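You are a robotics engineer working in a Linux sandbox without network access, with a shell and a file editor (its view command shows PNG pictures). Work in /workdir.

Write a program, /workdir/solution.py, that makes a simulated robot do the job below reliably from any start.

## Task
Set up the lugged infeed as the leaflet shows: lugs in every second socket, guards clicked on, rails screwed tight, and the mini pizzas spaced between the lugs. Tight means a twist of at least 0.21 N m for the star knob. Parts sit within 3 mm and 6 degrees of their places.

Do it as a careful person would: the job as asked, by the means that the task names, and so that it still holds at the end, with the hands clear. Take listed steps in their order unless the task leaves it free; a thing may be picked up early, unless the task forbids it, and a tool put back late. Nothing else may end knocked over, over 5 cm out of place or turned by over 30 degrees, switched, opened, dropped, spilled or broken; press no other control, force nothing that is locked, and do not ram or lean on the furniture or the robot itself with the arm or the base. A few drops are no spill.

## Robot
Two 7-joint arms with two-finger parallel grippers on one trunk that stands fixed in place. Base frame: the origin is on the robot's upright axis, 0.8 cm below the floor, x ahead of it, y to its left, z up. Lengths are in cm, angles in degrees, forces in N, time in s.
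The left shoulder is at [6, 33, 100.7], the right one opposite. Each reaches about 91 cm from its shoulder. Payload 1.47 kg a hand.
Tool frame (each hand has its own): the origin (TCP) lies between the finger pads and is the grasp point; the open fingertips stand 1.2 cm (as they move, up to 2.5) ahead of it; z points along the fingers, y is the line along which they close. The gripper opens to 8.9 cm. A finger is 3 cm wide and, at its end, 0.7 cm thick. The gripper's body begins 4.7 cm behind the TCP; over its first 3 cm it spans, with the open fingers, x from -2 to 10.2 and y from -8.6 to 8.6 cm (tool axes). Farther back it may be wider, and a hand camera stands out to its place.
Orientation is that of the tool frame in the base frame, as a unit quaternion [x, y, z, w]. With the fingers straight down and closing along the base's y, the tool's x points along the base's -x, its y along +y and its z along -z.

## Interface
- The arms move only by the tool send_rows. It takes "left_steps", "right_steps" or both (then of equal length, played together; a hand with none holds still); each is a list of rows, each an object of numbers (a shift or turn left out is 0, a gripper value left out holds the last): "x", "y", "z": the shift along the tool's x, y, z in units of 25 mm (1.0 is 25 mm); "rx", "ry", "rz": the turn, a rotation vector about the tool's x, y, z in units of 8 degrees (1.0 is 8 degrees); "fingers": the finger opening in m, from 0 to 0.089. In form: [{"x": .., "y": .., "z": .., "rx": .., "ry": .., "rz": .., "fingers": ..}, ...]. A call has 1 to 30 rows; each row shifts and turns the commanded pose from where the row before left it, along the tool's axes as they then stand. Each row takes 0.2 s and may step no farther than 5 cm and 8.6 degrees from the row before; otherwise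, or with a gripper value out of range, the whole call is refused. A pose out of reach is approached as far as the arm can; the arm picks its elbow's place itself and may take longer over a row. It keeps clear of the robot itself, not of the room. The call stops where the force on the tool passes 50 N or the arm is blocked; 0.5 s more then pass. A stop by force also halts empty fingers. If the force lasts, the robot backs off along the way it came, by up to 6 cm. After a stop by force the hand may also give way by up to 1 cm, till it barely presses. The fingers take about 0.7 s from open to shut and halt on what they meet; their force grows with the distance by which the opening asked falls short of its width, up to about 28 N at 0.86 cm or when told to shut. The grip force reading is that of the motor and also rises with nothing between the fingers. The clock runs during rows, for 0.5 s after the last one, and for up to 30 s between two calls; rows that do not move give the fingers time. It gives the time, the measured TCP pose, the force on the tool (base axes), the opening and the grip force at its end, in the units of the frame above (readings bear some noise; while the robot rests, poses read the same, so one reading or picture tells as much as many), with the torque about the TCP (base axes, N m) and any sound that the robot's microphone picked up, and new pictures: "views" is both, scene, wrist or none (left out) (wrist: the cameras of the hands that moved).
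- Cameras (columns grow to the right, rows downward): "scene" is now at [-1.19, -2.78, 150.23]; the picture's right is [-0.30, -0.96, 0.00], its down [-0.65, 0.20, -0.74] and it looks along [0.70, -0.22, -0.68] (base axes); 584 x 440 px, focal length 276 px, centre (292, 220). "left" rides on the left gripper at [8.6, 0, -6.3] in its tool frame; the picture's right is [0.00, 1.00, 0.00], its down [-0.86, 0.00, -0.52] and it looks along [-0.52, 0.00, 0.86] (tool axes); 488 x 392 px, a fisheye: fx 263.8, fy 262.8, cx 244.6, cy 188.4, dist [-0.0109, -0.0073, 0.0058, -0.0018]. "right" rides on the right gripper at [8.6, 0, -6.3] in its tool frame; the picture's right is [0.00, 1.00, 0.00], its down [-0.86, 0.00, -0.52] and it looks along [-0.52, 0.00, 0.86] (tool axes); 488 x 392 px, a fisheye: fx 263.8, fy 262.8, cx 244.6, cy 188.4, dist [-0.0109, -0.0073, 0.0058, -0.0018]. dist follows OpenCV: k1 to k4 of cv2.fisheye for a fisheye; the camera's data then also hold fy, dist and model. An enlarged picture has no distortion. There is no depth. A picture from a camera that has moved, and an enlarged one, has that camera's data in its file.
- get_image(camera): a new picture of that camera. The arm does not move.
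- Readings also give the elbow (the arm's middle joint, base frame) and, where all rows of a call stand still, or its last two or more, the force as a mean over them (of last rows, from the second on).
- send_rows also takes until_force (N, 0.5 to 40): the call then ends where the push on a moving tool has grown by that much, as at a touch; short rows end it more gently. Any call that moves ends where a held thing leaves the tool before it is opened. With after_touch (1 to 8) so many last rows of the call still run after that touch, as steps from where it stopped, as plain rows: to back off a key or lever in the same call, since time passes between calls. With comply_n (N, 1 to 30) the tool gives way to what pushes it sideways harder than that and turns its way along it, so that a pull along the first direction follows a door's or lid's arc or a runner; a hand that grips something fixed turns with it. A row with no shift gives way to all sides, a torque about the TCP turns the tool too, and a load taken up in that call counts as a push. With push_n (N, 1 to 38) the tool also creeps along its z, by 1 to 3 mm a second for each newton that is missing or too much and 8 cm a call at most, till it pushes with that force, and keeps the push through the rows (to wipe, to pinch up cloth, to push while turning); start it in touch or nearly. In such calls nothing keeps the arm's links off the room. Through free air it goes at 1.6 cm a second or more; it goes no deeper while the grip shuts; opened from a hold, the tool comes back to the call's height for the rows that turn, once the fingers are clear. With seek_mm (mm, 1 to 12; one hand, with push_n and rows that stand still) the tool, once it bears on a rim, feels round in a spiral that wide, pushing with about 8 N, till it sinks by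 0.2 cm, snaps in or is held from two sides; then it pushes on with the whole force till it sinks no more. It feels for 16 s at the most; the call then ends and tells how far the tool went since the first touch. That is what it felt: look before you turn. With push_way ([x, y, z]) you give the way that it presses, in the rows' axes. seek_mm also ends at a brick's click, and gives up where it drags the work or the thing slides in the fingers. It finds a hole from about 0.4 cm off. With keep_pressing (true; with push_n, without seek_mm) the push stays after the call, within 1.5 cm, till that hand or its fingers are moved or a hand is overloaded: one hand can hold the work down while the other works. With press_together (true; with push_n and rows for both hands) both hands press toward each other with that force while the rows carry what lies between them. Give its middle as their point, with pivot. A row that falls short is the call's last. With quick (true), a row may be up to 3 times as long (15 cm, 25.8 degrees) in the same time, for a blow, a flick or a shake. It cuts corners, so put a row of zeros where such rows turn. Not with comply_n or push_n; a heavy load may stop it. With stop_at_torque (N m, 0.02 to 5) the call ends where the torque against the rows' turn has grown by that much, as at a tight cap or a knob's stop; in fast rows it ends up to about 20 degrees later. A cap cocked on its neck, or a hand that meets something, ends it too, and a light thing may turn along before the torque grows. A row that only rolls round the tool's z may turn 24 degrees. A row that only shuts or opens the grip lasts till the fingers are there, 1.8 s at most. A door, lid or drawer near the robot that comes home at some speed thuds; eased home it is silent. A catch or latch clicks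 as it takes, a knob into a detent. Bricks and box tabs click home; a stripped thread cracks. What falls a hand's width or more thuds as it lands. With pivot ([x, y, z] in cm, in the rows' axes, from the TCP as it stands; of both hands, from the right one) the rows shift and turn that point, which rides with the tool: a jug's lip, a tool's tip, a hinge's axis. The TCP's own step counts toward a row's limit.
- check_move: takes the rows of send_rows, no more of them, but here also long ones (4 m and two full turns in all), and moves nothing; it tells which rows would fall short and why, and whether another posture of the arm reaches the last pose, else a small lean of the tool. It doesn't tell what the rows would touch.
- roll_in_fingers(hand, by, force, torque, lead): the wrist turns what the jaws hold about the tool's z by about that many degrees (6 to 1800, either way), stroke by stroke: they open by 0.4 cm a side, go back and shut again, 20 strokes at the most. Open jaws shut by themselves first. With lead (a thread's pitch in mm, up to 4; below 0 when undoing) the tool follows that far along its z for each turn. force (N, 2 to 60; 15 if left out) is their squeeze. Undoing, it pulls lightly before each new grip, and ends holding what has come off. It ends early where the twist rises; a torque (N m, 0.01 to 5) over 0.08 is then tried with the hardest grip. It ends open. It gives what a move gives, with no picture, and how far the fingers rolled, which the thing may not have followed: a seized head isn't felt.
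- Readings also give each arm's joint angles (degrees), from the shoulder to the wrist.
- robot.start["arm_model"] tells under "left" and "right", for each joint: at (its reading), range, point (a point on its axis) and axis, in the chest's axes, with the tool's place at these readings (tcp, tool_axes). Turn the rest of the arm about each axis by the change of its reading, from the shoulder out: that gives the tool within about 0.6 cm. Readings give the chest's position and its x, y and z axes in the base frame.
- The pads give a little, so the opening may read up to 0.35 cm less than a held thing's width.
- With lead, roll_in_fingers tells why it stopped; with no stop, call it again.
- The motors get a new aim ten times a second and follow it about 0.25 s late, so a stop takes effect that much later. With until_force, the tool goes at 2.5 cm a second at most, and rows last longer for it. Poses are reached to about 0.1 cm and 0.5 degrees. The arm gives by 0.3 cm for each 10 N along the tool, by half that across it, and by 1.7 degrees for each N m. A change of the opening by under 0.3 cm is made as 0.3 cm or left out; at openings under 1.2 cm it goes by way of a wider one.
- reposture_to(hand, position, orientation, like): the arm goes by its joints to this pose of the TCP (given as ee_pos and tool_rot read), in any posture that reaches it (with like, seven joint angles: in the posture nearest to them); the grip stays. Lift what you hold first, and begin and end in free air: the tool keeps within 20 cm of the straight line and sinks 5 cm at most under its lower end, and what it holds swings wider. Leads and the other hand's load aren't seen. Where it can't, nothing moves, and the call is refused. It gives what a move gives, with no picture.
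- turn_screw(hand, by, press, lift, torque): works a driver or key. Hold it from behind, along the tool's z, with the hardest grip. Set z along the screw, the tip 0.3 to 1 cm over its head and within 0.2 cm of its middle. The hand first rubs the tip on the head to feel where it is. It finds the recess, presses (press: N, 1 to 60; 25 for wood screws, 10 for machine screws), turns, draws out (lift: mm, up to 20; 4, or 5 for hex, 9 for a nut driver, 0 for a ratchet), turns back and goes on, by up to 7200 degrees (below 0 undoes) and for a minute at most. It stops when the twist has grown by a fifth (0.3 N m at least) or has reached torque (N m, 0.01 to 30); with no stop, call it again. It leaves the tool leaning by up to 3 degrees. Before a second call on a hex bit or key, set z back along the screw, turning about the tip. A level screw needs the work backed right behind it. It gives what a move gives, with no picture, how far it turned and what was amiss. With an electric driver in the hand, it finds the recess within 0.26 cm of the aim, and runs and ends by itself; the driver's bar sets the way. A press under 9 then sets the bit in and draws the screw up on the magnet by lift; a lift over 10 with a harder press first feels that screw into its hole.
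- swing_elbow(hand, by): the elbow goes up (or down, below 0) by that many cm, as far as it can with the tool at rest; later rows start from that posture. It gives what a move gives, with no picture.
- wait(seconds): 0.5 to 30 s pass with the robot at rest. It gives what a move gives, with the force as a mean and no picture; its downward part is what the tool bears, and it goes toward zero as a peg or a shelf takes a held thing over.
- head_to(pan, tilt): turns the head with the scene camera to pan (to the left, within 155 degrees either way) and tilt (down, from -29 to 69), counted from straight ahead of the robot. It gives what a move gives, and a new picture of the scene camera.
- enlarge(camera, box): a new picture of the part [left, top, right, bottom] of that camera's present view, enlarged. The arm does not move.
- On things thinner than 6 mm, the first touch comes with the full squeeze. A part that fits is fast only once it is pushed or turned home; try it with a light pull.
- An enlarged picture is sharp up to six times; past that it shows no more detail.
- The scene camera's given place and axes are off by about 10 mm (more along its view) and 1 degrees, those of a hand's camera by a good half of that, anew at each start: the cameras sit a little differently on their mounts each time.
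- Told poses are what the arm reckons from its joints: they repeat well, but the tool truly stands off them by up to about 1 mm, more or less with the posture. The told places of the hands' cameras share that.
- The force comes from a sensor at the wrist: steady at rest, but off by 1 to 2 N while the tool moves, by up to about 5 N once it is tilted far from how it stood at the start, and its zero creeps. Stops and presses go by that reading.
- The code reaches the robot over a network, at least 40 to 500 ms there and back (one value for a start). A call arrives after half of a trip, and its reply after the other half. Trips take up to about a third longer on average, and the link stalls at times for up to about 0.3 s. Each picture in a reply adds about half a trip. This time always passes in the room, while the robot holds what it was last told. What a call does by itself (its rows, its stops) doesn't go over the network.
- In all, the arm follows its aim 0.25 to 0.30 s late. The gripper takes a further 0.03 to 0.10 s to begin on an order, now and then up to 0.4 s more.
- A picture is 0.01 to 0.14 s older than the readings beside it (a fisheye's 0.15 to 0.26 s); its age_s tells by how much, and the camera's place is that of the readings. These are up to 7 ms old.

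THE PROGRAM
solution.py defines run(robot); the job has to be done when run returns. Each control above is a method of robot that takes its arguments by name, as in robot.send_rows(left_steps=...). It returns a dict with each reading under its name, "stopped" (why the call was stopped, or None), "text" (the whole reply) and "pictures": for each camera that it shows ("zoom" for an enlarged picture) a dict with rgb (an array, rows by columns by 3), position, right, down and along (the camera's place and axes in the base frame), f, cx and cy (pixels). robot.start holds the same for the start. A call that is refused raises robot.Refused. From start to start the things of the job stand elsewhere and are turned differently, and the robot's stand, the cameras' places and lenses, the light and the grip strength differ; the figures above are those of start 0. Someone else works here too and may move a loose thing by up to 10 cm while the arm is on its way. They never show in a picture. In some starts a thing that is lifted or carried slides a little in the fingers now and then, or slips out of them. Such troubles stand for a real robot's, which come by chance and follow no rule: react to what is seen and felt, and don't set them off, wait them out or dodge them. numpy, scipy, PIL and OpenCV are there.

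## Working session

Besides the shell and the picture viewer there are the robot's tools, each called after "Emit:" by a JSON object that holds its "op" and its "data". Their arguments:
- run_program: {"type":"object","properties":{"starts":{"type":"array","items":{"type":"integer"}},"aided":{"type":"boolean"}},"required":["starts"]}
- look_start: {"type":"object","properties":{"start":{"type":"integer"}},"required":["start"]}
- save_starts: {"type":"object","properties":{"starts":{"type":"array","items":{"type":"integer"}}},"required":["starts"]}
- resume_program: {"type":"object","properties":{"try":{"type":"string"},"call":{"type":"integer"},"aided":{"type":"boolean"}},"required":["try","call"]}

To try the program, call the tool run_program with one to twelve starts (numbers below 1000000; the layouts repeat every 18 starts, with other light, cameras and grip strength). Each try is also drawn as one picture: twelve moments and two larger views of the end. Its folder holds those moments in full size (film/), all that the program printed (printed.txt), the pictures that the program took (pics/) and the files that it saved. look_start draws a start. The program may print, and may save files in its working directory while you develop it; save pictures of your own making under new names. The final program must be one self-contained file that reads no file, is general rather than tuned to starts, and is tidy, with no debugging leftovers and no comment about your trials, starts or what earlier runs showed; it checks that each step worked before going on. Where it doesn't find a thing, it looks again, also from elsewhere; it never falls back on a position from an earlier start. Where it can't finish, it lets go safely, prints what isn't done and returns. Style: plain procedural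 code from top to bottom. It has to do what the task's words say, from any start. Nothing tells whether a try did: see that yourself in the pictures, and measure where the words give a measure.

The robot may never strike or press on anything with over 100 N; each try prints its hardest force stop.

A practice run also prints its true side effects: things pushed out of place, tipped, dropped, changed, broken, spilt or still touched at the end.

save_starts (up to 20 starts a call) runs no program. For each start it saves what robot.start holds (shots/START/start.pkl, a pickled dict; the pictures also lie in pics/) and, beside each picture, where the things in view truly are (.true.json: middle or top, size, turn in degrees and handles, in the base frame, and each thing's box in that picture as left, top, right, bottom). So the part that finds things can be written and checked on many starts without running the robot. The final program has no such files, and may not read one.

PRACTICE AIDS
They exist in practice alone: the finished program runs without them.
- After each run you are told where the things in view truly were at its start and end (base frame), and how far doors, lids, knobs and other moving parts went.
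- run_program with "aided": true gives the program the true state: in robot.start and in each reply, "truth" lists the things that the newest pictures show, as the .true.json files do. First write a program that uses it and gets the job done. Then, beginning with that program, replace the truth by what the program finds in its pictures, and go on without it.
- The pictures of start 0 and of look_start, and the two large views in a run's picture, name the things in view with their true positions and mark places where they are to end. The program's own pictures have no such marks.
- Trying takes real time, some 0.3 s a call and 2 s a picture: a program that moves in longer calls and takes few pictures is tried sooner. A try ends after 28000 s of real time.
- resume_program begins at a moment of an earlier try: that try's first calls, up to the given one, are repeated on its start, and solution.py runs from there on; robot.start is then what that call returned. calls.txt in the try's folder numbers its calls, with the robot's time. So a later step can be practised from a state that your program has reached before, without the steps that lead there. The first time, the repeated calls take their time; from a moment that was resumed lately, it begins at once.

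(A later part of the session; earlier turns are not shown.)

```bash
cd /workdir && cat src/d_parts.py
```

```text
# ---------------------------------------------------------------- finding the parts

def rings(*profile, middle=(0, 0)):
    """Points on a round body, given as pairs of radius and height."""
    angles = np.radians(np.arange(0, 360, 15))
    return np.array([(middle[0] + radius * np.cos(a), middle[1] + radius * np.sin(a), z)
                     for radius, z in profile for a in angles])


def channels(plan):
    return cv2.split(cv2.GaussianBlur(plan.rgb, (0, 0), max(0.6, 0.04 * plan.scale)) + 5)


def blueness(red, green, blue):
    """Like the four that follow: a field that falls at the part's edge, and the part's pixels."""
    return 10 * np.log((blue + 20) / (red + 20)), (blue > 1.65 * red) & (blue > 1.33 * green)


def yellowness(red, green, blue):
    yellow = (green > 1.4 * blue) & (green > blue + 30) & (np.abs(red / green - 1.16) < 0.22)
    return 12 * np.minimum(np.log((red + 10) / (blue + 10)), 1.0), yellow


def greenness(red, green, blue):
    return (green - red) / 7, (green > 1.27 * red) & (green > 1.12 * blue) & (blue > 0.95 * red)


def brownness(red, green, blue):
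    baked = (np.maximum(red, green) > 1.35 * blue) & (red > 0.95 * blue)
    return 8 * np.log((red + 20) / (blue + 20)), ndimage.binary_fill_holes(baked)


def blackness(red, green, blue):
    warmth = np.log(red / blue)
    field = 20 * np.clip(warmth, -0.22, -0.04) - 12 * np.log(green + blue + 20)
    return field, (blue < 125) & (np.abs(warmth + 0.07) < 0.17)


def falls(plan, field):
    """The way in which a field falls at each pixel, with a length that nears 1 at a clear edge."""
    slopes = np.dstack([cv2.Sobel(field, -1, *order, scale=plan.scale / 8) for order in ((1, 0), (0, 1))])
    return -slopes / (norm(slopes, axis=2, keepdims=True) + 4)


def knob_spots(plan):
    """The pixels that are darker or less blue than all that lies a knob's radius around them."""
    red, green, blue = channels(plan)
    x, y = np.meshgrid(*[np.arange(-2.5 * plan.scale, 2.5 * plan.scale + 1) / plan.scale] * 2)
    away = np.hypot(x, y) + 1e-6
    ring = np.exp(-((away - 1.55) / 0.3) ** 2)
    scores = 0
    for field in (-12 * np.log(green + blue + 20), 80 * np.clip(np.log(red / blue), -0.22, -0.02)):
        scores += np.maximum(0, sum(cv2.filter2D(fall, -1, way / away * ring / ring.sum())
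                                    for fall, way in zip(cv2.split(falls(plan, field)), (x, y))))
    return (scores > 0.22) & (scores == ndimage.maximum_filter(scores, 2 * plan.scale))


def make_kind(name, colour, solids, levels, symmetry, good, plain=None, stem=()):
    """A kind of part.

    solids: the convex pieces by whose outline it is known; stem: a further piece below them.
    levels: the heights at which it may rest, the usual one first.
    good: the quality of fit from which it counts as seen.
    plain: the contrast that its top stays under and its underside passes.
    """
    return SimpleNamespace(name=name, colour=colour, solids=solids, body=[*solids, *stem], levels=levels,
                           symmetry=symmetry, good=good, plain=plain, round=symmetry < 180,
                           righted=None, flipped=False)


def toppled(kind, width, height, yaw=0, angle=90, plain=None):
    """The kind as it lies after falling over, to be gripped across a width at its former height."""
    fall = frame(turn=(0, angle, 0)) @ upright((0, 0, -height), yaw)
    middle = -apply(fall, np.concatenate(kind.body))[:, 2].min()
    fall = raised(fall, middle)
    body = [apply(fall, solid) for solid in kind.body]
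    fallen = make_kind(kind.name, kind.colour, body[:-1] if kind.name == "knob" else body,
                       LEVELS, 360, kind.good, plain)
    fallen.righted, fallen.flipped, fallen.body = kind, bool(kind.righted), body
    fallen.fall, fallen.width, fallen.middle = fall, width, middle
    return fallen


BLADE = np.r_[box(0.5, 1.3, (1.5, 4.48)), box(0.4, 1.4, (1.5, 4.48)), box(0.4, 1.3, (1.4, 4.58))]
PEG = np.r_[box(0.47, 0.69, (0.2, 1.5)), box(0.3, 0.62, (0,))]
STRIP = np.r_[box(22.0, (-0.2, 0.6), (1.5,)), box(22.0, (0.6,), (0.3,))]
LOBES = np.concatenate([rings((0.67, 1.42), (0.75, 1.67), (0.75, 2.45), (0.58, 2.7), middle=(x, 0))
                        for x in (-0.9, 0.9)])
STAR = [apply(upright((0, 0, 0), yaw), LOBES) for yaw in (0, 60, 120)]
HUB = rings((0.96, 0), (0.96, 1.5))
CRUST = rings((2.7, 0.2), (2.7, 1.2), (2.5, 1.7))

LEVELS = (TABLE_Z, BOARD_Z, TRAY_Z, DECK_Z)
LUG = make_kind("lug", blueness, [BLADE], (TRAY_Z + LUG_SEAT, LUG_SEAT, DECK_Z, TABLE_Z), 180, 0.25, stem=[PEG])
GUARD = make_kind("guard", yellowness, [box(2.0, 2.5, (0, 2.0))], LEVELS, 180, 0.45, 1.3)
RAIL = make_kind("rail", greenness, [STRIP], (DECK_Z, TABLE_Z), 360, 0.5)
KNOB = make_kind("knob", blackness, STAR, LEVELS, 60, 0.6, 2.2, [HUB])
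PIZZA = make_kind("pizza", brownness, [CRUST], (BOARD_Z, TABLE_Z, DECK_Z, 1.8), 15, 0.55)
KINDS = [LUG, GUARD, KNOB, PIZZA]
LYING_GUARD = toppled(GUARD, 5.0, 1.0)
LYING_KNOB = toppled(KNOB, 3.08, 2.05, angle=82)
LYING_LUG = toppled(LUG, 1.0, 3.3, 90)
FALLEN = [toppled(LUG, 2.8, 3.3), LYING_LUG,
          LYING_GUARD, toppled(GUARD, 4.0, 1.0, 90), toppled(LYING_GUARD, 5.0, 2.0, plain=GUARD.plain),
          LYING_KNOB, toppled(LYING_KNOB, 3.08, LYING_KNOB.middle, angle=98, plain=KNOB.plain),
          toppled(LYING_LUG, 1.0, LYING_LUG.middle)]
COUNTS = {"lug": 6, "guard": 2, "rail": 2, "knob": 4, "pizza": 5}
LOOKOUTS = [(-39, -4), (-36, -14), (-18, -14), (0, -14), (18, -14), (36, -14), (42, -1),
            (-24, 17), (24, 17), (-34, 19), (34, 19), (-52, -6), (54, -6), (-20, 0), (0, 0), (20, 0)]


def bounds(kind):
    points = np.concatenate(kind.solids)
    return points.min(0), points.max(0)


def middle_of(kind):
    return np.mean(bounds(kind), axis=0)


def side_up_suits(view, kind, pose):
    """Whether the face that is up looks as it should: a top is plain, an underside is not."""
    shades = colours_at(view, pose, rings(*[(r, bounds(kind)[1][2]) for r in (0.1, 0.3, 0.45, 0.7, 0.85)])
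                        * (*bounds(kind)[1][:2], 1)).sum(1)
    dark, light = np.percentile(shades, (8, 92))
    return kind.plain is None or (light > kind.plain * dark) == kind.flipped


def has_bare_hub(kind):
    return kind.name == "knob" and kind is not KNOB


def measure(views, kind, guess, spreads=(1, 1, 20)):
    """Refines a part's pose; gives the fit's quality, from 0 to 1, and the pose.

    The spreads tell how far x, y and the turn may be off; three more also free the height and the tilt.
    """
    low, high = bounds(kind)
    middle = apply(guess, (low + high) / 2)
    half = np.maximum(high - low, high[2] - low[2])[:2] / 2 + 2.5
    plans = [plan_view(view, upright(middle, yaw_of(guess)), half, 12 if kind is RAIL else 24) for view in views]
    plans = [plan for plan in plans if plan.hidden[silhouette(plan, kind.solids, guess)].mean() < 0.45]
    if len(plans) <= len(views) / 2:
        return 0.0, guess
    for plan in plans:
        plan.field, plan.coloured = kind.colour(*channels(plan))
        if has_bare_hub(kind):
            plan.hidden |= silhouette(plan, kind.body[-1:], guess)

    def place(change):
        x, y, turn, z, *tilt = np.r_[change, 0, 0, 0][:6]
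        return shifted(turned(guess, (*tilt, turn * (kind is not PIZZA)), middle), (x, y, z))

    share, pose = fit_outline(plans, kind.solids, place, spreads, 0.3 if kind is PIZZA else 0.15)
    shown = np.concatenate([plan.coloured[silhouette(plan, kind.solids, pose) & ~plan.hidden] for plan in plans])
    return share * min(1, (1.5 if kind.flipped else 1.25) * shown.sum() / max(len(shown), 100)), pose


def blobs(view, kind, height):
    """Rough poses, at the height of their middles, of what looks like parts of a kind."""
    low, high = bounds(kind)
    plan = plan_view(view, upright((*view.pose[:2, 3], height)), (22, 22), 6)
    _, coloured = kind.colour(*channels(plan))
    if kind.name == "knob":
        coloured = knob_spots(plan) & (cv2.blur(np.float32(coloured), (15, 15)) > 0.55)
    labels, count = ndimage.label(coloured & ~plan.hidden)
    for label in range(1, count + 1):
        pixels = np.argwhere(labels == label)[:, ::-1]
        centre, (width, depth), angle = cv2.minAreaRect(np.float32(pixels))
        size = len(pixels) / plan.scale ** 2 / np.prod((high - low)[:2])
        if kind.name == "knob" or 0.4 < size < 5:
            yield upright(point_at(plan, *centre), angle + 90 * (width > depth))


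def colours_at(view, pose, points):
    return sample(view.rgb, project(view, apply(pose, points))[None])[0]


def topping_of(view, pizza):
    red, green, _ = colours_at(view, pizza, rings((0.6, 1.7), (1.1, 1.7), (1.6, 1.7))).T
    return "spinach" if np.sum(green > 1.1 * red) > np.sum(red > 1.4 * green) else "pepperoni"


def masked(job, view, bed, level):
    """The view without the fitted parts, and for what lies on the table without the bed."""
    hidden = view.hidden.copy()
    for part in job.parts:
        if part.fitted and part.kind is not RAIL:
            hidden |= silhouette(view, part.kind.solids, bed @ part.pose, 1)
    if level < LUG_SEAT - 0.5:
        deck = [box((x, x + 3.1), BED_HALF[1], (DECK_Z,)) for x in np.arange(-31, 30, 3.1)]
        hidden |= silhouette(view, deck, bed, 1)
    return SimpleNamespace(**{**vars(view), "hidden": hidden})


def may_rest(job, kind, pose):
    """Whether a pose is at a level that suits what lies under it."""
    if on_bed(pose):
        return pose[2, 3] > LUG_SEAT - 0.1
    ground = max([TABLE_Z] + [top for place, half, _, top in job.fixtures
                              if np.all(np.abs((inv(place) @ pose)[:2, 3]) < half)])
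    in_tray = kind is LUG and ground != BOARD_Z and abs(pose[2, 3] - LUG.levels[0]) < 0.1
    return pose[1, 3] > TABLE_EDGE and (in_tray or abs(pose[2, 3] - ground) < 0.1)


def parts_in(job, view, bed, kind, level):
    """The parts of a kind that a view from above shows at a level, with poses in the bed frame.

    One that has gone astray may lie anyhow, so a poor fit will do, but it stays doubtful.
    """
    view, middle = masked(job, view, bed, level), middle_of(kind)
    for blob in blobs(view, kind, bed[2, 3] + level + middle[2]):
        if not may_rest(job, kind, raised(inv(bed) @ blob, -middle[2])):
            continue
        square = yaw_of(bed) - yaw_of(blob)
        turns = {"lug": (0, square), "guard": (0, 90), "knob": (0, 20, 40), "pizza": (square,)}[kind.name]
        if kind.righted and not kind.flipped:
            turns = range(0, 360, 60 if kind.name == "knob" else 90)
        quality, pose = max((measure([view], kind, blob @ upright((0, 0, 0), turn) @ frame(-middle))
                             for turn in turns), key=lambda fit: fit[0])
        doubtful = is_astray(job, kind)
        if quality > (0.15 if doubtful and kind.name != "knob" else kind.good - 0.1 * doubtful):
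            yield SimpleNamespace(kind=kind, pose=inv(bed) @ pose, quality=quality, doubtful=doubtful,
                                  topping=topping_of(view, pose) if kind is PIZZA else None,
                                  fitted=False, placed=False, stuck=False)


def is_astray(job, kind):
    return job.astray is not None and job.astray.kind.name == kind.name


def distance(pose, other):
    return norm(pose[:2, 3] - other[:2, 3])


def nearest_arm(job, place):
    return min(job.arms, key=lambda arm: norm(apply(arm.bed, place) - arm.shoulder))


def hover_over(arm, place, height, tilt=25):
    """Brings the hand's camera over a place, or as near as it gets: any view is of some use."""
    with suppress(Mishap, arm.robot.Refused):
        go(arm, viewpoint(arm, place, height, tilt=tilt), FULL_OPENING)


def look_down(job, x, y):
    arm = nearest_arm(job, (x, y, 0))
    hover_over(arm, (x, y, 0), 25 if on_bed(frame((x, y, 0))) else 22)
    return look(arm), arm.bed


def is_same(part, other):
    return (part.kind.name == other.kind.name and on_bed(part.pose) == on_bed(other.pose)
            and distance(part.pose, other.pose) < 2.9)


def note_parts(job, view, bed):
    """Brings the list of parts up to date with a view from above.

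    Once a part has gone astray, its kind is also looked for on other surfaces and fallen over.
    """
    seen = [part for kind in KINDS + FALLEN for level in kind.levels
            if is_astray(job, kind) or (level == kind.levels[0] and not kind.righted)
            for part in parts_in(job, view, bed, kind, level)]
    older = [part for part in job.parts if not part.fitted and distance(part.pose, inv(bed) @ view.pose) > 5]
    job.parts = [part for part in job.parts if part.fitted]
    for part in sorted(seen + older, key=lambda part: (part.doubtful, -part.quality)):
        others = job.parts + job.ghosts * part.doubtful
        if not any(is_same(part, other) for other in others):
            job.parts.append(part)


def note_board(job, view, bed):
    """Notes the blue board on which the pizzas wait."""
    plan = plan_view(view, upright((*view.pose[:2, 3], bed[2, 3] + BOARD_Z)), (25, 25), 4)
    red, _, blue = channels(plan)
    labels, count = ndimage.label((blue > 1.6 * red) & ~plan.hidden)
    for label in range(1, count + 1):
        centre, size, angle = cv2.minAreaRect(np.float32(np.argwhere(labels == label)[:, ::-1]))
        if min(size) > 10 * plan.scale:
            job.fixtures.append((inv(bed) @ upright(point_at(plan, *centre), angle),
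                                 np.array(size) / 2 / plan.scale, 0, BOARD_Z))


def surroundings(arm, part, margin):
    low, high = bounds(part.kind)
    return apply(arm.bed @ part.pose, box(*zip(low - margin, high + margin)))


def is_possible(kind, pose):
    """Whether a part at this pose keeps out of the table and of the bed's frame."""
    x, y, z = apply(pose, np.concatenate(kind.body)).T
    over_frame = (np.abs(x) < BED_HALF[0] - 0.5) & (np.abs(y) > 3) & (np.abs(y) < BED_HALF[1] - 0.25)
    return np.all(z > np.where(over_frame, DECK_Z, TABLE_Z) - 0.55)


def edge_plan(view, kind, middle):
    """A plan that tells, for each of twelve ways, how clearly a kind's field falls so near each pixel."""
    plan = plan_view(view, upright(middle), (10, 10), 12)
    falling = falls(plan, kind.colour(*channels(plan))[0]) @ rings((1, 0))[::2, :2].T
    plan.edges = cv2.dilate(np.float32(np.maximum(falling, 0) ** 3 * ~plan.hidden[..., None]), disc(1))
    plan.hidden[:] = False
    return plan


def outline_scores(plans, solids, pose, shifts, sides=(0,)):
    """How well the outline of solids lies on edges, at each shift of a pose; side 180 is a rising field."""
    scores = np.zeros(len(shifts))
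    for plan in plans:
        points, normals = outline(plan, solids, pose)
        pixels = np.clip(project(plan, apply(pose, points)).round().astype(int) - 45, 0, len(plan.edges) - 91)
        ways = np.round((bearing(normals.T)[:, None] + sides) / 30).astype(int) % 12
        total = sum((plan.edges[row:row + 91, column:column + 91, way] for (column, row), pair
                     in zip(pixels, ways) for way in pair), np.zeros((91, 91), np.float32))
        moves = project(plan, pose[:3, 3] + shifts) - project(plan, pose[:3, 3]) + 45
        scores += sample(total, moves[None])[0] / max(len(points), 1) / len(plans)
    return scores


def hub_factor(plans, kind, pose, shifts):
    """Up to 1 where the shiny hub of a fallen knob is set off from what lies around it."""
    if not has_bare_hub(kind):
        return np.ones(len(shifts))
    return np.minimum(1, 0.4 + 1.2 * outline_scores(plans, kind.body[-1:], pose, shifts, (0, 180)))


def rough_poses(plans, kind, centre):
    """Poses of a kind around a centre, those whose outlines lie best on the plans' edges first."""
    shifts = box(*[np.arange(-2.4, 2.5, 0.12)] * 2, np.arange(-1.8, 1.9, 0.3))
    leans = [(0, 0, 0)] + [lean(tilt, way + 2 * tilt) for tilt in (15, 30, 45) for way in range(0, 360, 60)]
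    found = []
    for turn, tilt in product(range(0, kind.symmetry, 15), leans):
        guess = centre @ upright((0, 0, 0), turn) @ frame(turn=tilt) @ frame(-middle_of(kind))
        scores = outline_scores(plans, kind.solids, guess, shifts) * hub_factor(plans, kind, guess, shifts)
        found.append((scores.max(), shifted(guess, shifts[scores.argmax()])))
    return [pose for _, pose in sorted(found, key=lambda fit: -fit[0])]


def best_posture(views, bed, part):
    """The quality, the pose and the way of lying with which a part suits several views best."""
    def fit_from(kind, guess, spreads=(1, 1, 20)):
        quality, pose = measure(views, kind, guess, spreads)
        quality *= is_possible(kind, inv(bed) @ pose) * (1 if side_up_suits(views[0], kind, pose) else 0.6)
        quality *= hub_factor(plans, kind, pose, np.zeros((1, 3)))[0] * (tilt_of(pose) < 50)
        return quality, inv(bed) @ pose, kind

    centre = bed @ part.pose @ frame(middle_of(part.kind))
    plans = [edge_plan(view, part.kind, centre[:3, 3]) for view in views]
    fits = [fit_from(part.kind, bed @ part.pose)]
    fits += [fit_from(kind, guess, (1, 1, 20, 1, 20, 20)) for kind in KINDS + FALLEN
             if kind.name == part.kind.name for guess in rough_poses(plans, kind, centre)[:6]]
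    quality, pose, kind = best = max(fits, key=lambda fit: fit[0] - tilt_of(fit[1]) / 400)
    half_height = middle_of(kind)[2]
    x, y, z = apply(pose, (0, 0, half_height)) - half_height * UP
    level = min(kind.levels, key=lambda level: abs(level - z))
    flat = fit_from(kind, bed @ upright((x, y, level), yaw_of(pose)))
    return flat if abs(level - z) < 0.5 and tilt_of(pose) < 25 and flat[0] > quality - 0.1 else best


def examine(job, part, least):
    """Looks at a doubtful part from three sides, to see whether it is one and how it lies."""
    arm, views = nearest_arm(job, part.pose[:3, 3]), []
    away = -1 if part.pose[1, 3] < 4 else 1
    for aside in ((0, 0), (-6, 4 * away), (6, 4 * away)):
        hover_over(arm, (*part.pose[:2, 3] + aside, 0), 17)
        view = look_closely(arm, surroundings(arm, part, 2))
        views.append(masked(job, view, arm.bed, part.pose[2, 3]))
    quality, pose, kind = best_posture(views, arm.bed, part)
    found = SimpleNamespace(kind=kind, pose=pose)
    if quality > least and not any(is_same(found, other) for other in job.parts if not other.doubtful):
        part.kind, part.pose, part.doubtful = kind, pose, False
    else:
        job.ghosts.append(part)
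        forget(job, part)


def forget(job, part):
    job.parts = [other for other in job.parts if other is not part]


def on_bed(pose):
    return bool(np.all(np.abs(pose[:2, 3]) < BED_HALF))


def sort_out(job, kind, least):
    """Examines the doubtful parts of a kind, the likeliest first; gives the parts that are sure."""
    while True:
        parts = [part for part in job.parts if part.kind.name == kind.name]
        sure = [part for part in parts if not part.doubtful]
        if len(sure) >= min(len(parts), COUNTS[kind.name]):
            job.parts = [part for part in job.parts if not part.doubtful]
            return sure
        examine(job, max(parts, key=lambda part: (part.doubtful, part.quality)), least)


def find(job, kind, goal, topping=None):
    """The loose part of a kind that suits a goal best; searches the table if some are missing.

    Parts on the bed are in the way and come first, those that no hand got at come last.
    """
    usual = {"lug": (-39, -4), "pizza": (42, -1)}.get(kind.name, (goal[0, 3], -99))
    start = job.astray.pose[:2, 3] if is_astray(job, kind) else usual
    for least in (0.66, 0.6, 0.5):
        for looks, spot in enumerate(sorted(LOOKOUTS, key=lambda spot: norm(np.subtract(spot, start)))):
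            parts = sort_out(job, kind, least)
            loose = [part for part in parts if part.topping == topping and not part.fitted]
            if loose and (len(parts) >= COUNTS[kind.name] or not is_astray(job, kind) or looks > 3):
                return min(loose, key=lambda part: (part.stuck, not on_bed(part.pose), distance(part.pose, goal)))
            note_parts(job, *look_down(job, *spot))
        job.ghosts = []
        if not is_astray(job, kind):
            job.astray = SimpleNamespace(kind=kind, pose=goal)
    raise Unfinished(f"a {kind.name} was not found")
```

```bash
cd /workdir && cat src/e_plan.py src/f_handle.py
```

```text
# ---------------------------------------------------------------- choosing grasps

HEADINGS = np.arange(0, 360, 15)
PITCHES = (0, 4, -4, 8, -8, 12, -12, 16, -16, 22, -22, 30, -30, 38, -38, 52, 60)
NUDGES = ((0, 0, 0), (0.6, 0, 0), (-0.6, 0, 0), (0, 0, 0.35))
STYLES = list(product(PITCHES, NUDGES))


def grasp_of(kind, heading, pitch, nudge):
    """How the tool holds a part from a heading in the part's frame, or None if it can't."""
    slant = ahead = 1.5 * np.sin(np.radians(pitch))
    if kind.righted and heading % 180 == 0:
        width, room, tips, ahead = kind.width, 1.2, max(kind.middle - 0.25 - abs(slant), 0.25), 0
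    elif pitch > 40:
        return None
    elif kind is LUG and heading % 180 == 90:
        width, room, tips = 1.0, 1.3, 2.6
    elif kind is GUARD and heading % 90 == 0:
        width, room, tips = 4.0 if heading % 180 else 5.0, 1.2, 0.5
    elif kind is KNOB:
        width, room, tips = 3.08, 1.3, 1.35
    elif kind is PIZZA:
        width, room, tips = 5.4, 0.5, 0.3
    else:
        return None
    pose = tool_pose((ahead, 0, tips + abs(slant)), 0, lean(pitch, 0)) @ frame((0, 0, -tip_ahead(width)))
    return SimpleNamespace(pose=upright((0, 0, 0), heading) @ shifted(pose, nudge), width=width, opening=width + room)


@cache
def gripper_points(opening):
    """Points all over the lower faces of the gripper."""
    steps = [np.linspace(0, 1, count)[:, None] for count in (5, 9)]
    points = []
    for solid in gripper_solids(opening):
        corners = solid[np.lexsort(solid.T)]
        a, b, c, _ = corners[-4:]
        share = steps[int(norm(b - a) > 5)]
        points += [a + share * (b - a) + across * (c - a) for across in share]
        points += [low + share * (high - low) for low, high in zip(corners[-4:], corners[:4])]
    return np.concatenate(points)


def bulk(kind):
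    """Points all through a part."""
    corners = np.concatenate(kind.body)
    grid = box(*np.linspace(corners.min(0) + 0.05, corners.max(0) - 0.05, 9).T)
    return grid[np.any([Delaunay(solid).find_simplex(grid) >= 0 for solid in kind.body], axis=0)]


def obstacles(job, but=None):
    """All that stands on the table, as columns: pose, half size, corner radius, top."""
    columns = [(np.eye(4), BED_HALF, 0, DECK_Z)] + job.fixtures
    for x, y in product((-1, 1), repeat=2):
        columns += [(upright((x * STUD_X, y * STUD_Y, 0)), (0, 0), 0.4, STUD_TOP),
                    (upright((x * 26, y * 9, 0)), (2, 1.3), 0, TABLE_Z + 0.8),
                    (upright((x * BLOCK_X, y, 0)), (1.65, 1.15), 0, 1.5)]
    for part in job.parts:
        if part is not but:
            points = apply(part.pose, np.concatenate(part.kind.body))
            centre, size, yaw = cv2.minAreaRect(np.float32(points[:, :2]))
            radius = min(size) / 2 * part.kind.round
            half = np.maximum(np.array(size) / 2, part.kind is RAIL) - radius
            columns.append((upright((*centre, 0), yaw), half, radius, points[:, 2].max()))
    return columns


def obstacles_near(job, part, pose):
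    return [column for column in obstacles(job, part)
            if distance(column[0], pose) < 14 + max(column[1])]


def clearance(columns, points):
    """How far sideways the points (bed frame) stay from all columns that are as high as they."""
    least = 5.0 if points[:, 2].min() > TABLE_Z else -1.0
    for pose, half, radius, top in columns:
        low = points[points[:, 2] < top + 0.2, :2]
        if len(low):
            gaps = np.abs((low - pose[:2, 3]) @ pose[:2, :2]) - half
            least = min(least, norm(np.maximum(gaps, 0), axis=1).min() - radius)
    return least


def effort(arm, tool, hover=HOVER):
    """How awkward it is for an arm to work with the tool at a pose in the bed frame."""
    pose = arm.bed @ tool
    if tilt_of(pose) < 115 or not reaches(arm, pose, raised(pose, hover)):
        return np.inf
    roll = abs(wrap(heading_and_swing(pose)[0] - outward(arm, pose[:3, 3])))
    cramped = norm((apply(pose, (0, 0, -WRIST_BACK)) - arm.shoulder)[:2]) < 17
    return np.inf if roll > 165 or cramped else roll / 30


def grasp_costs(job, part, pose):
    """The cost of holding the part at a pose, by arm, heading and style."""
    columns = obstacles_near(job, part, pose)
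    costs = np.full((len(job.arms), len(HEADINGS), len(STYLES)), np.inf)
    for (h, heading), (p, style) in product(enumerate(HEADINGS), enumerate(STYLES)):
        grasp = grasp_of(part.kind, heading, *style)
        efforts = np.array([effort(arm, pose @ grasp.pose) if grasp else np.inf for arm in job.arms])
        if efforts.min() < np.inf:
            room = clearance(columns, apply(pose @ grasp.pose, gripper_points(grasp.opening)))
            if room > 0.15:
                costs[:, h, p] = efforts + 40 * max(0, 0.8 - room)
    return costs


def strokes_of(costs):
    """How far a knob can be turned clockwise from each centred grasp, in whole lobes."""
    free = np.cumprod([np.roll(np.isfinite(costs), k, axis=1) for k in range(1, 21)], axis=0)
    return free.sum(0) // 4 * 60 * [not any(nudge) for _, nudge in STYLES]


def best_leg(job, kind, start_costs, end, end_costs):
    """The cheapest way for one hand to take a part and set it down at the end pose."""
    own = [abs(pitch) * (1 + (kind is PIZZA)) + 20 * any(nudge) for pitch, nudge in STYLES]
    own = own + np.abs(wrap(HEADINGS, 60))[:, None] * (kind is KNOB)
    shifts = range(0, len(HEADINGS), 1 if kind.round else kind.symmetry // 15)
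    totals = np.array([start_costs + own + np.roll(end_costs, -k, axis=1) for k in shifts])
    s, a, h, p = np.unravel_index(totals.argmin(), totals.shape)
    return SimpleNamespace(cost=totals.min(), arm=job.arms[a], grasp=grasp_of(kind, HEADINGS[h], *STYLES[p]),
                           end=end @ upright((0, 0, 0), 15 * shifts[s]), final=False,
                           index=(a, (h + shifts[s]) % len(HEADINGS), p))


def stopovers(job, part, kind):
    """Free places where a part can wait, lying as a kind, for the other hand or another grasp."""
    if kind.righted:
        places = [upright((x, y, z), yaw) for x, (y, z), yaw in
                  product((-21, -8, 0, 8, 21), ((-5.3, DECK_Z), (FRONT_Y, TABLE_Z)), (0, 180))]
    else:
        places = {"lug": [upright((x, 0, LUG_SEAT)) for x in (0, -10, 10)],
                  "guard": [upright((x, -5.3, DECK_Z), 90) for x in (-8, 0, 8)],
                  "knob": [upright((x, -STUD_Y, DECK_Z)) for x in (-8, 0, 8)],
                  "pizza": [upright((x, FRONT_Y, TABLE_Z)) for x in (0, -10, 10)]}[kind.name]
    columns, body = obstacles(job, part)[1:], np.concatenate(kind.body) * 0.9 + 0.1 * UP
    return [place for place in places if clearance(columns, apply(place, body)) > 0]


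def cheapest(legs):
    return min(legs, key=lambda leg: leg.cost, default=SimpleNamespace(cost=np.inf))


def righting_leg(job, part, start):
    """The leg that stands a fallen part up, once it has been laid out where that can be done."""
    kind = part.kind
    ends = [place @ upright((0, 0, 0), yaw) @ inv(kind.fall) for place in stopovers(job, part, kind.righted)
            for yaw in range(0, 360, 180 if kind.righted is LUG else 90)]
    ends = [(end, grasp_costs(job, part, end)) for end in ends]

    def onward(costs):
        return cheapest(best_leg(job, kind, costs, *end) for end in ends)

    if part.placed and onward(start).cost < np.inf:
        return onward(start)
    legs = []
    for place in stopovers(job, part, kind):
        middle = grasp_costs(job, part, place)
        legs.append(best_leg(job, kind, start, place, middle))
        legs[-1].cost += onward(middle).cost + 0.2 * distance(place, part.pose)
    return cheapest(legs)


def route(job, part, goal, failures=0):
    """The next leg of a part's way: straight to the goal, or to a stopover.

    After failures, the grasps are shuffled more and more, so that the same one isn't tried forever.
    """
    start = grasp_costs(job, part, part.pose)
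    start += job.random.uniform(0, 20 * max(failures - 1, 0), start.shape)
    if part.kind.righted:
        return righting_leg(job, part, start)
    end = grasp_costs(job, part, goal)
    strokes = strokes_of(end)
    if part.kind is KNOB:
        end = np.where(strokes > 0, end + 2000 / np.maximum(strokes, 1), np.inf)
    best = best_leg(job, part.kind, start, goal, end)
    best.final, best.stroke = True, strokes[best.index]
    for place in stopovers(job, part, part.kind) if best.cost > end.min() + 35 else ():
        middle = grasp_costs(job, part, place)
        leg = best_leg(job, part.kind, start, place, middle)
        leg.cost += 25 + best_leg(job, part.kind, middle, goal, end).cost - 2 * min(middle.min(), 30)
        if leg.cost < best.cost - 100 * part.placed * best.final:
            best = leg
    return best


def any_grasp(job, part):
    """An arm and a grasp, out of many random ones, with which both pads get a good piece of a part."""
    columns, points = obstacles_near(job, part, part.pose), apply(part.pose, bulk(part.kind))
    options = []
    for heading, tilt, toward, ahead, depth in job.random.uniform(
            (0, 0, 0, -2.2, -2), (360, 35, 360, 2.2, 1.2), (30000, 5)):
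        tips = tool_pose(points.mean(0), heading, lean(tilt, toward)) @ frame((ahead, 0, depth))
        x, y, z = apply(inv(tips), points).T
        grazed, between = (y[(np.abs(x) < 1.5 + margin) & (z < margin)] for margin in (0.2, -0.35))
        askew = np.degrees(np.arccos(np.abs(tips[:3, 1] @ part.pose[:3, :3]).max()))
        if len(between) > 0.06 * len(points) and np.ptp(grazed) < np.ptp(between) + 0.6 and askew < 35:
            opening = round(np.ptp(grazed) + 0.8, 1)
            tool = tips @ frame((0, grazed.min() + np.ptp(grazed) / 2, -tip_ahead(opening - 1)))
            room = clearance(columns, apply(tool, gripper_points(opening)) - 0.1 * UP)
            cost = askew + 0.3 * tilt - 80 * len(between) / len(points) - 100 * min(room, 0.3)
            grasp = SimpleNamespace(pose=inv(part.pose) @ tool, width=None, opening=opening)
            options += [SimpleNamespace(arm=arm, grasp=grasp, cost=cost + effort(arm, tool))
                        for arm in job.arms if room > 0]
    return cheapest(options)


def way_out(job, part):
    """The shift that takes a part farthest into the open without running it into anything."""
    columns, points = obstacles_near(job, part, part.pose), apply(part.pose, bulk(part.kind))
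    core, best, most = 0.88 * points + 0.12 * points.mean(0), np.zeros(3), 0
    for toward in HEADINGS:
        for length in np.arange(0.5, 10, 0.5):
            shift = apply(upright((0, 0, 0), toward), (length, 0, 0))
            room = min(clearance(columns, core + shift), (core + shift)[:, 1].min() - TABLE_EDGE - 2, 3.5)
            if room <= 0:
                break
            if room - 0.1 * length > most:
                best, most = shift, room - 0.1 * length
    return best


# ---------------------------------------------------------------- handling the small parts

def inspect(job, arm, part):
    """Measures a part again from close by, or from right above where it doesn't show well so."""
    for moving in (part.kind is PIZZA and on_bed(part.pose), True):
        if moving:
            hover_over(arm, part.pose[:3, 3] * (1, 1.2, 0), 17)
        view = look_closely(arm, surroundings(arm, part, 1))
        view = masked(job, view, arm.bed, part.pose[2, 3])
        quality, pose = measure([view], part.kind, arm.bed @ part.pose)
        if quality > 0.55:
            part.pose = inv(arm.bed) @ pose
            return
    raise Mishap(f"the {part.kind.name} is not where it was")


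def close_on(arm, width, opening=0.0):
    """Shuts the fingers on a part that keeps them this far apart, where that is known."""
    grip(arm, opening)
    arm.width, arm.gripped_at = width or max(arm.opening, 1.2), arm.aim
    check_hold(arm)


def release(arm, opening):
    arm.width = None
    grip(arm, opening)


def squared(held, kind):
    """A part's pose in the tool frame once the jaws have centred it and turned it square."""
    turn = 0 if kind is PIZZA else wrap(bearing(held[1, :3]) - 90, 60 if kind is KNOB else 90)
    return shifted(held @ upright((0, 0, 0), turn), (0, -held[1, 3], 0))


def pick(job, arm, part, grasp):
    """Takes hold of a part; gives its pose in the tool frame."""
    hover = grasp.pose @ frame((0, 0, -HOVER))
    opening = grasp.opening + 0.6 * (part.kind is PIZZA and not on_bed(part.pose))
    go(arm, within_reach(arm, arm.bed @ part.pose @ hover), opening)
    inspect(job, arm, part)
    pose = arm.bed @ part.pose
    go(arm, pose @ hover, opening)
    if not move(arm, pose @ grasp.pose, 0.4, until_force=6):
        raise Mishap("the fingers met something")
    close_on(arm, *((PIZZA_GRIP, PIZZA_GRIP) if part.kind is PIZZA else (grasp.width, 0)))
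    return squared(inv(arm.pose) @ pose, part.kind)


def carry(job, arm, part, held, tool):
    """Lifts the held part and brings it over a pose of the tool, rising only where it has to.

    A pizza goes along the open table in front of the infeed rather than over the lugs.
    """
    if not move(arm, raised(arm.aim, 3), 0.5, until_force=15):
        raise Mishap(f"the {part.kind.name} is stuck")
    corners = [tool]
    if part.kind is PIZZA and not on_bed(part.pose):
        corners[:0] = [shifted(tool, apply(arm.bed, (x, FRONT_Y, 0)) - tool[:3, 3])
                       for x in (part.pose[0, 3], (inv(arm.bed) @ tool)[0, 3])]
    poses = line(arm.aim, corners[0], 2, wrist_spin(arm, corners[0]))
    poses += [pose for a, b in zip(corners, corners[1:]) for pose in line(a, b, 2)]
    points = np.r_[apply(held, bulk(part.kind)), gripper_points(arm.width)]
    columns = obstacles(job, part) + [(np.eye(4), np.add(BED_HALF, (4, 0)), 0, 1.5)] * (part.kind is LUG)
    way = [arm.aim]
    for pose in poses:
        pose, rise = raised(pose, way[-1][2, 3] - pose[2, 3]), 0
        while clearance(columns, apply(inv(arm.bed) @ pose, points) + (rise - 1.1) * UP) < 1.2:
            rise += 0.3
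        way += line(way[-1], raised(way[-1], rise), 1.2) * (rise > 0) + [raised(pose, rise)]
    follow(arm, way[1:])


def lower(arm, tool, force=4, beyond=0.25):
    """Lowers the tool until what it holds bears on something; gives its height over the pose."""
    move(arm, raised(tool, -beyond), 0.15, until_force=force)
    return arm.pose[2, 3] - tool[2, 3]


def feel_in(arm, tool, rim, slack, force, turns=(0,)):
    """Taps around a pose until the held part sinks past a rim this high above it.

    The taps lie on a grid of shifts and turns, and follow the place that went deepest.
    A touch above the rim shows that the part has slid down in the fingers.
    """
    untried = list(product(range(-5, 6), range(-5, 6), turns))
    best, lowest, slid = np.zeros(3), np.inf, 0.0
    if not move(arm, raised(tool, rim + 1.4), 0.45, until_force=8):
        raise Mishap("something is in the way")
    for _ in range(40):
        untried.sort(key=lambda trial: norm(trial - best) + 0.2 * norm(trial) + 0.01 * trial[1])
        trial = np.array(untried.pop(0))
        place = shifted(turned(tool, 0.4 * trial[2] * UP, tool[:3, 3]), arm.bed[:3, :2] @ trial[:2] * 0.13)
        settle(arm, raised(place, arm.aim[2, 3] - tool[2, 3]))
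        height = lower(arm, place, force)
        slid = np.clip(height - rim - 0.1, slid, 1.0)
        if height < slack + slid:
            return
        if height < lowest - 0.06:
            best, lowest = trial, height
        move(arm, raised(place, rim + slid + 0.5))
    raise Mishap("the part did not go in")


def let_go(arm, opening):
    release(arm, opening)
    move(arm, arm.aim @ frame((0, 0, -HOVER)), 1.5)


def has_clicked(arm):
    return "snap" in arm.sounds or "click" in arm.sounds


def press_guard(arm, guard):
    """Presses a guard down with the fingertips, harder and harder, until it clicks."""
    tool = fingertips_on(arm, apply(arm.bed @ guard, (0, 0, 2)), 2)
    grip(arm, 2)
    travel(arm, raised(tool, 2), CARRY_HEIGHT)
    if lower(arm, tool) > 0.7:
        raise Mishap("the guard is not over its block")
    for force in (16, 23, 30, 38, 38):
        if not has_clicked(arm):
            send(arm, [arm.aim] * 12, push_n=force, push_way=(-tool[2, :3]).tolist())
    move(arm, raised(arm.aim, HOVER), 1)
    if not has_clicked(arm):
        raise Mishap("the guard did not click")
    grip(arm, 6.2)


def twist(arm, axis, angle, step=23.9, **options):
    """Turns the tool about an upright axis; an upright tool turns about its own."""
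    leaning = norm(heading_and_swing(arm.aim)[1]) > 1.5
    count = int(np.ceil(abs(angle) / (min(step, 8.4) if leaning else step)))
    return send(arm, [turned(arm.aim, a * UP, axis) if leaning else arm.aim @ upright((0, 0, 0), -a)
                      for a in np.linspace(0, angle, count + 1)[1:]], **options)


def held_twist(arm):
    """The mean of several readings of the torque with which the knob resists."""
    return np.mean([arm.robot.wait(seconds=0.5)[arm.name + "_torque"][2] for _ in range(6)])


def start_thread(arm, rest, axis):
    """Turns the held knob on the tip of its stud, here and there, until it resists a light pull."""
    for trial in sorted(product(range(-2, 3), repeat=2), key=norm):
        shift = arm.bed[:3, :2] @ trial * 0.15
        move(arm, shifted(rest, shift + (arm.aim[2, 3] - rest[2, 3]) * UP))
        lower(arm, shifted(rest, shift), 3, 0.4)
        move(arm, raised(arm.aim, -0.2))
        pressed = arm.aim
        twist(arm, axis + shift, -60, 8)
        if not move(arm, raised(arm.aim, 1.1), 0.1, until_force=7):
            move(arm, raised(arm.aim, pressed[2, 3] - arm.aim[2, 3]))
            return
        twist(arm, axis + shift, 60)
    raise Mishap("the knob did not catch the thread")


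def screw_knob(arm, leg):
    """Screws the held knob down its stud, stroke by stroke, and in small steps once it resists.

    It is done when the twist reads TIGHT, or has read SNUG and the lobes push the pads apart.
    """
    tool, axis = arm.bed @ leg.end @ leg.grasp.pose, (arm.bed @ leg.end)[:3, 3]
    strokes, careful, best, narrowest = 0, 0, 0.0, arm.opening
    while strokes * leg.stroke < 9 * 360:
        done = (heading_and_swing(tool)[0] - heading_and_swing(arm.aim)[0] + 20) % 360 - 20
        if done > leg.stroke - 2:
            strokes += 1
            release(arm, leg.grasp.opening)
            twist(arm, axis, done)
            settle(arm, raised(tool, max(0, KNOB_TRAVEL - THREAD_PITCH * strokes * leg.stroke / 360)))
            close_on(arm, leg.grasp.width)
            move(arm, raised(arm.aim, -0.15))
            narrowest = min(narrowest, arm.opening)
        elif careful:
            twist(arm, axis, -4, 2)
            careful, best = careful - 1, max(best, held_twist(arm))
            if best > TIGHT or (best > SNUG and arm.opening > narrowest + 0.13):
                return
        elif not twist(arm, axis, done - leg.stroke, 23.9 if (strokes + 1) * leg.stroke < 1700 else 8,
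                       stop_at_torque=0.12):
            careful = 15
    raise Mishap("the knob did not get tight")


def put(job, arm, part, held, leg):
    """Carries the held part to the leg's end, and fits it there or sets it down."""
    kind, end, tool = part.kind, leg.end, arm.bed @ leg.end @ inv(held)
    if kind.round:
        tool = arm.bed @ end @ leg.grasp.pose
        tool = shifted(tool, (arm.bed @ end - tool @ held)[:3, 3])
    if tilt_of(end) > 45:
        kind, end, held = kind.righted, end @ kind.fall, held @ kind.fall
    to_screw = kind is KNOB and leg.final
    if to_screw and distance(part.pose, end) < 0.6 and not move(arm, raised(arm.aim, 1), 0.1, until_force=7):
        move(arm, arm.gripped_at)
    else:
        if kind is not PIZZA or distance(part.pose, end) > 0.6:
            carry(job, arm, part, held, tool)
        arm.sounds = ""
        if kind is LUG:
            feel_in(arm, tool, -LUG_SEAT, 0.7, 10)
        elif kind is GUARD and leg.final:
            feel_in(arm, tool, 0.9, 0.6, 10)
        elif to_screw:
            move(arm, raised(tool, KNOB_TRAVEL + 1.2), 0.4, until_force=4)
            start_thread(arm, raised(tool, KNOB_TRAVEL), (arm.bed @ end)[:3, 3])
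        elif move(arm, raised(tool, 0.8), 0.4, until_force=4):
            settle(arm, raised(tool, 0.8))
            lower(arm, tool, 3, 0.1 if kind is PIZZA else 0.4)
    if to_screw:
        screw_knob(arm, leg)
    part.kind, part.placed = kind, True
    part.pose = upright(end[:3, 3], yaw_of(inv(arm.bed) @ arm.pose @ held))
    let_go(arm, leg.grasp.opening)
    if kind is GUARD and leg.final:
        press_guard(arm, end)


def dislodge(job, arm, part, grasp):
    """Pinches a part that lies awkwardly and lays it, anyhow, on the open table."""
    columns = obstacles(job, part)
    place = max(box(np.arange(-30, 31), (FRONT_Y,), (TABLE_Z + 0.1,)), key=lambda spot: (
        clearance(columns, spot[None]) - norm(apply(arm.bed, spot) - arm.shoulder) / 50))
    held = pick(job, arm, part, grasp)
    lowest = apply(part.pose, bulk(part.kind))[:, 2].min()
    shift = place - (*part.pose[:2, 3], lowest)
    tool = shifted(arm.aim, arm.bed[:3, :3] @ shift)
    carry(job, arm, part, held, tool)
    lower(arm, within_reach(arm, tool), 3, 1.5)
    let_go(arm, arm.opening + 1.5)
    part.pose = shifted(part.pose, shift)


def slide(job, arm, part, shift):
    """Draws a part along, with the shut fingertips lightly on its top."""
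    def fingertips(spin):
        return [fingertips_on(arm, apply(arm.bed, place), 0, spin) for place in (top, top + shift)]

    def room(spin):
        return min(0.6, *(clearance(columns, apply(inv(arm.bed) @ tool, gripper_points(0)))
                          for tool in fingertips(spin)))

    columns, points = obstacles_near(job, part, part.pose), apply(part.pose, bulk(part.kind))
    top = np.r_[points.mean(0)[:2], points[:, 2].max()]
    start, end = fingertips(max(sorted(range(-90, 90, 15), key=abs), key=room))
    go(arm, raised(start, HOVER), 0)
    move(arm, raised(start, -0.6), 0.1, until_force=2)
    move(arm, raised(end, arm.aim[2, 3] - end[2, 3]), 0.15, push_n=2.5,
         until_force=4 if part.kind is PIZZA else 9)
    move(arm, raised(arm.aim, HOVER), 1)
    part.pose = shifted(part.pose, shift)


def set_down(arm):
    """Takes whatever the hand still holds back to where it was gripped, and lets go."""
    if holds(arm):
        with suppress(Mishap, arm.robot.Refused):
            if distance(arm.aim, arm.gripped_at) > 1 and move(arm, raised(arm.aim, 2.5), 0.3, until_force=10):
                travel(arm, within_reach(arm, raised(arm.gripped_at, 2)), 7, 2)
        arm.width = None
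        move(arm, raised(arm.aim, TABLE_Z + 2 - (inv(arm.bed) @ arm.aim)[2, 3]), 0.2, until_force=3)
    let_go(arm, max(arm.opening + 1.2, 2.3))


def look_again(job, part):
    """Forgets how a part lay, and looks for it where it was last known to be."""
    forget(job, part)
    job.astray = part
    job.ghosts = [ghost for ghost in job.ghosts if distance(ghost.pose, part.pose) > 8]
    note_parts(job, *look_down(job, *part.pose[:2, 3]))


def break_off(arm, part, trouble):
    """Frees the hand after a mishap; a part that slipped out is taken to be under it."""
    print(f"Trying again, since {trouble}.")
    if arm.width is not None and not holds(arm):
        part.pose = inv(arm.bed) @ arm.pose @ inv(arm.gripped_at) @ arm.bed @ part.pose
    set_down(arm)


def recover(job, arm, part, trouble):
    break_off(arm, part, trouble)
    look_again(job, part)


def free(job, part, attempt):
    """Moves a part that no usual grasp gets at; on the table, pinching and sliding take turns."""
    arm = nearest_arm(job, part.pose[:3, 3])
    on_table = apply(part.pose, bulk(part.kind))[:, 2].min() < TABLE_Z + 0.5
    try:
        if part.kind is PIZZA:
            if on_bed(part.pose):
                x, y = part.pose[:2, 3]
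                slide(job, arm, part, (np.clip(round(x, -1), -20, 20) - x, -y, 0))
        elif (way := any_grasp(job, part)).cost < np.inf and (attempt % 2 or not on_table):
            arm = way.arm
            dislodge(job, arm, part, way.grasp)
        elif on_table:
            slide(job, arm, part, way_out(job, part))
        look_again(job, part)
    except (Mishap, job.robot.Refused) as trouble:
        recover(job, arm, part, trouble)


def fit(job, kind, goal, topping=None):
    """Brings a part of a kind to its goal and checks that it sits there."""
    failures = freed = 0
    for _ in range(20):
        part = find(job, kind, goal, topping)
        leg = route(job, part, goal, failures)
        if leg.cost == np.inf:
            if part.stuck or on_bed(part.pose):
                freed += 1
                free(job, part, freed)
            part.stuck = True
            continue
        try:
            put(job, leg.arm, part, pick(job, leg.arm, part, leg.grasp), leg)
            inspect(job, leg.arm, part)
        except (Mishap, job.robot.Refused) as trouble:
            failures += 1
            recover(job, leg.arm, part, trouble)
            continue
        if leg.final and distance(part.pose, goal) < (0.2 if kind is PIZZA else 0.4):
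            part.pose, part.fitted = goal, True
            for other in job.parts:
                other.stuck = False
            return part
    raise Unfinished(f"a {kind.name} could not be fitted")
```

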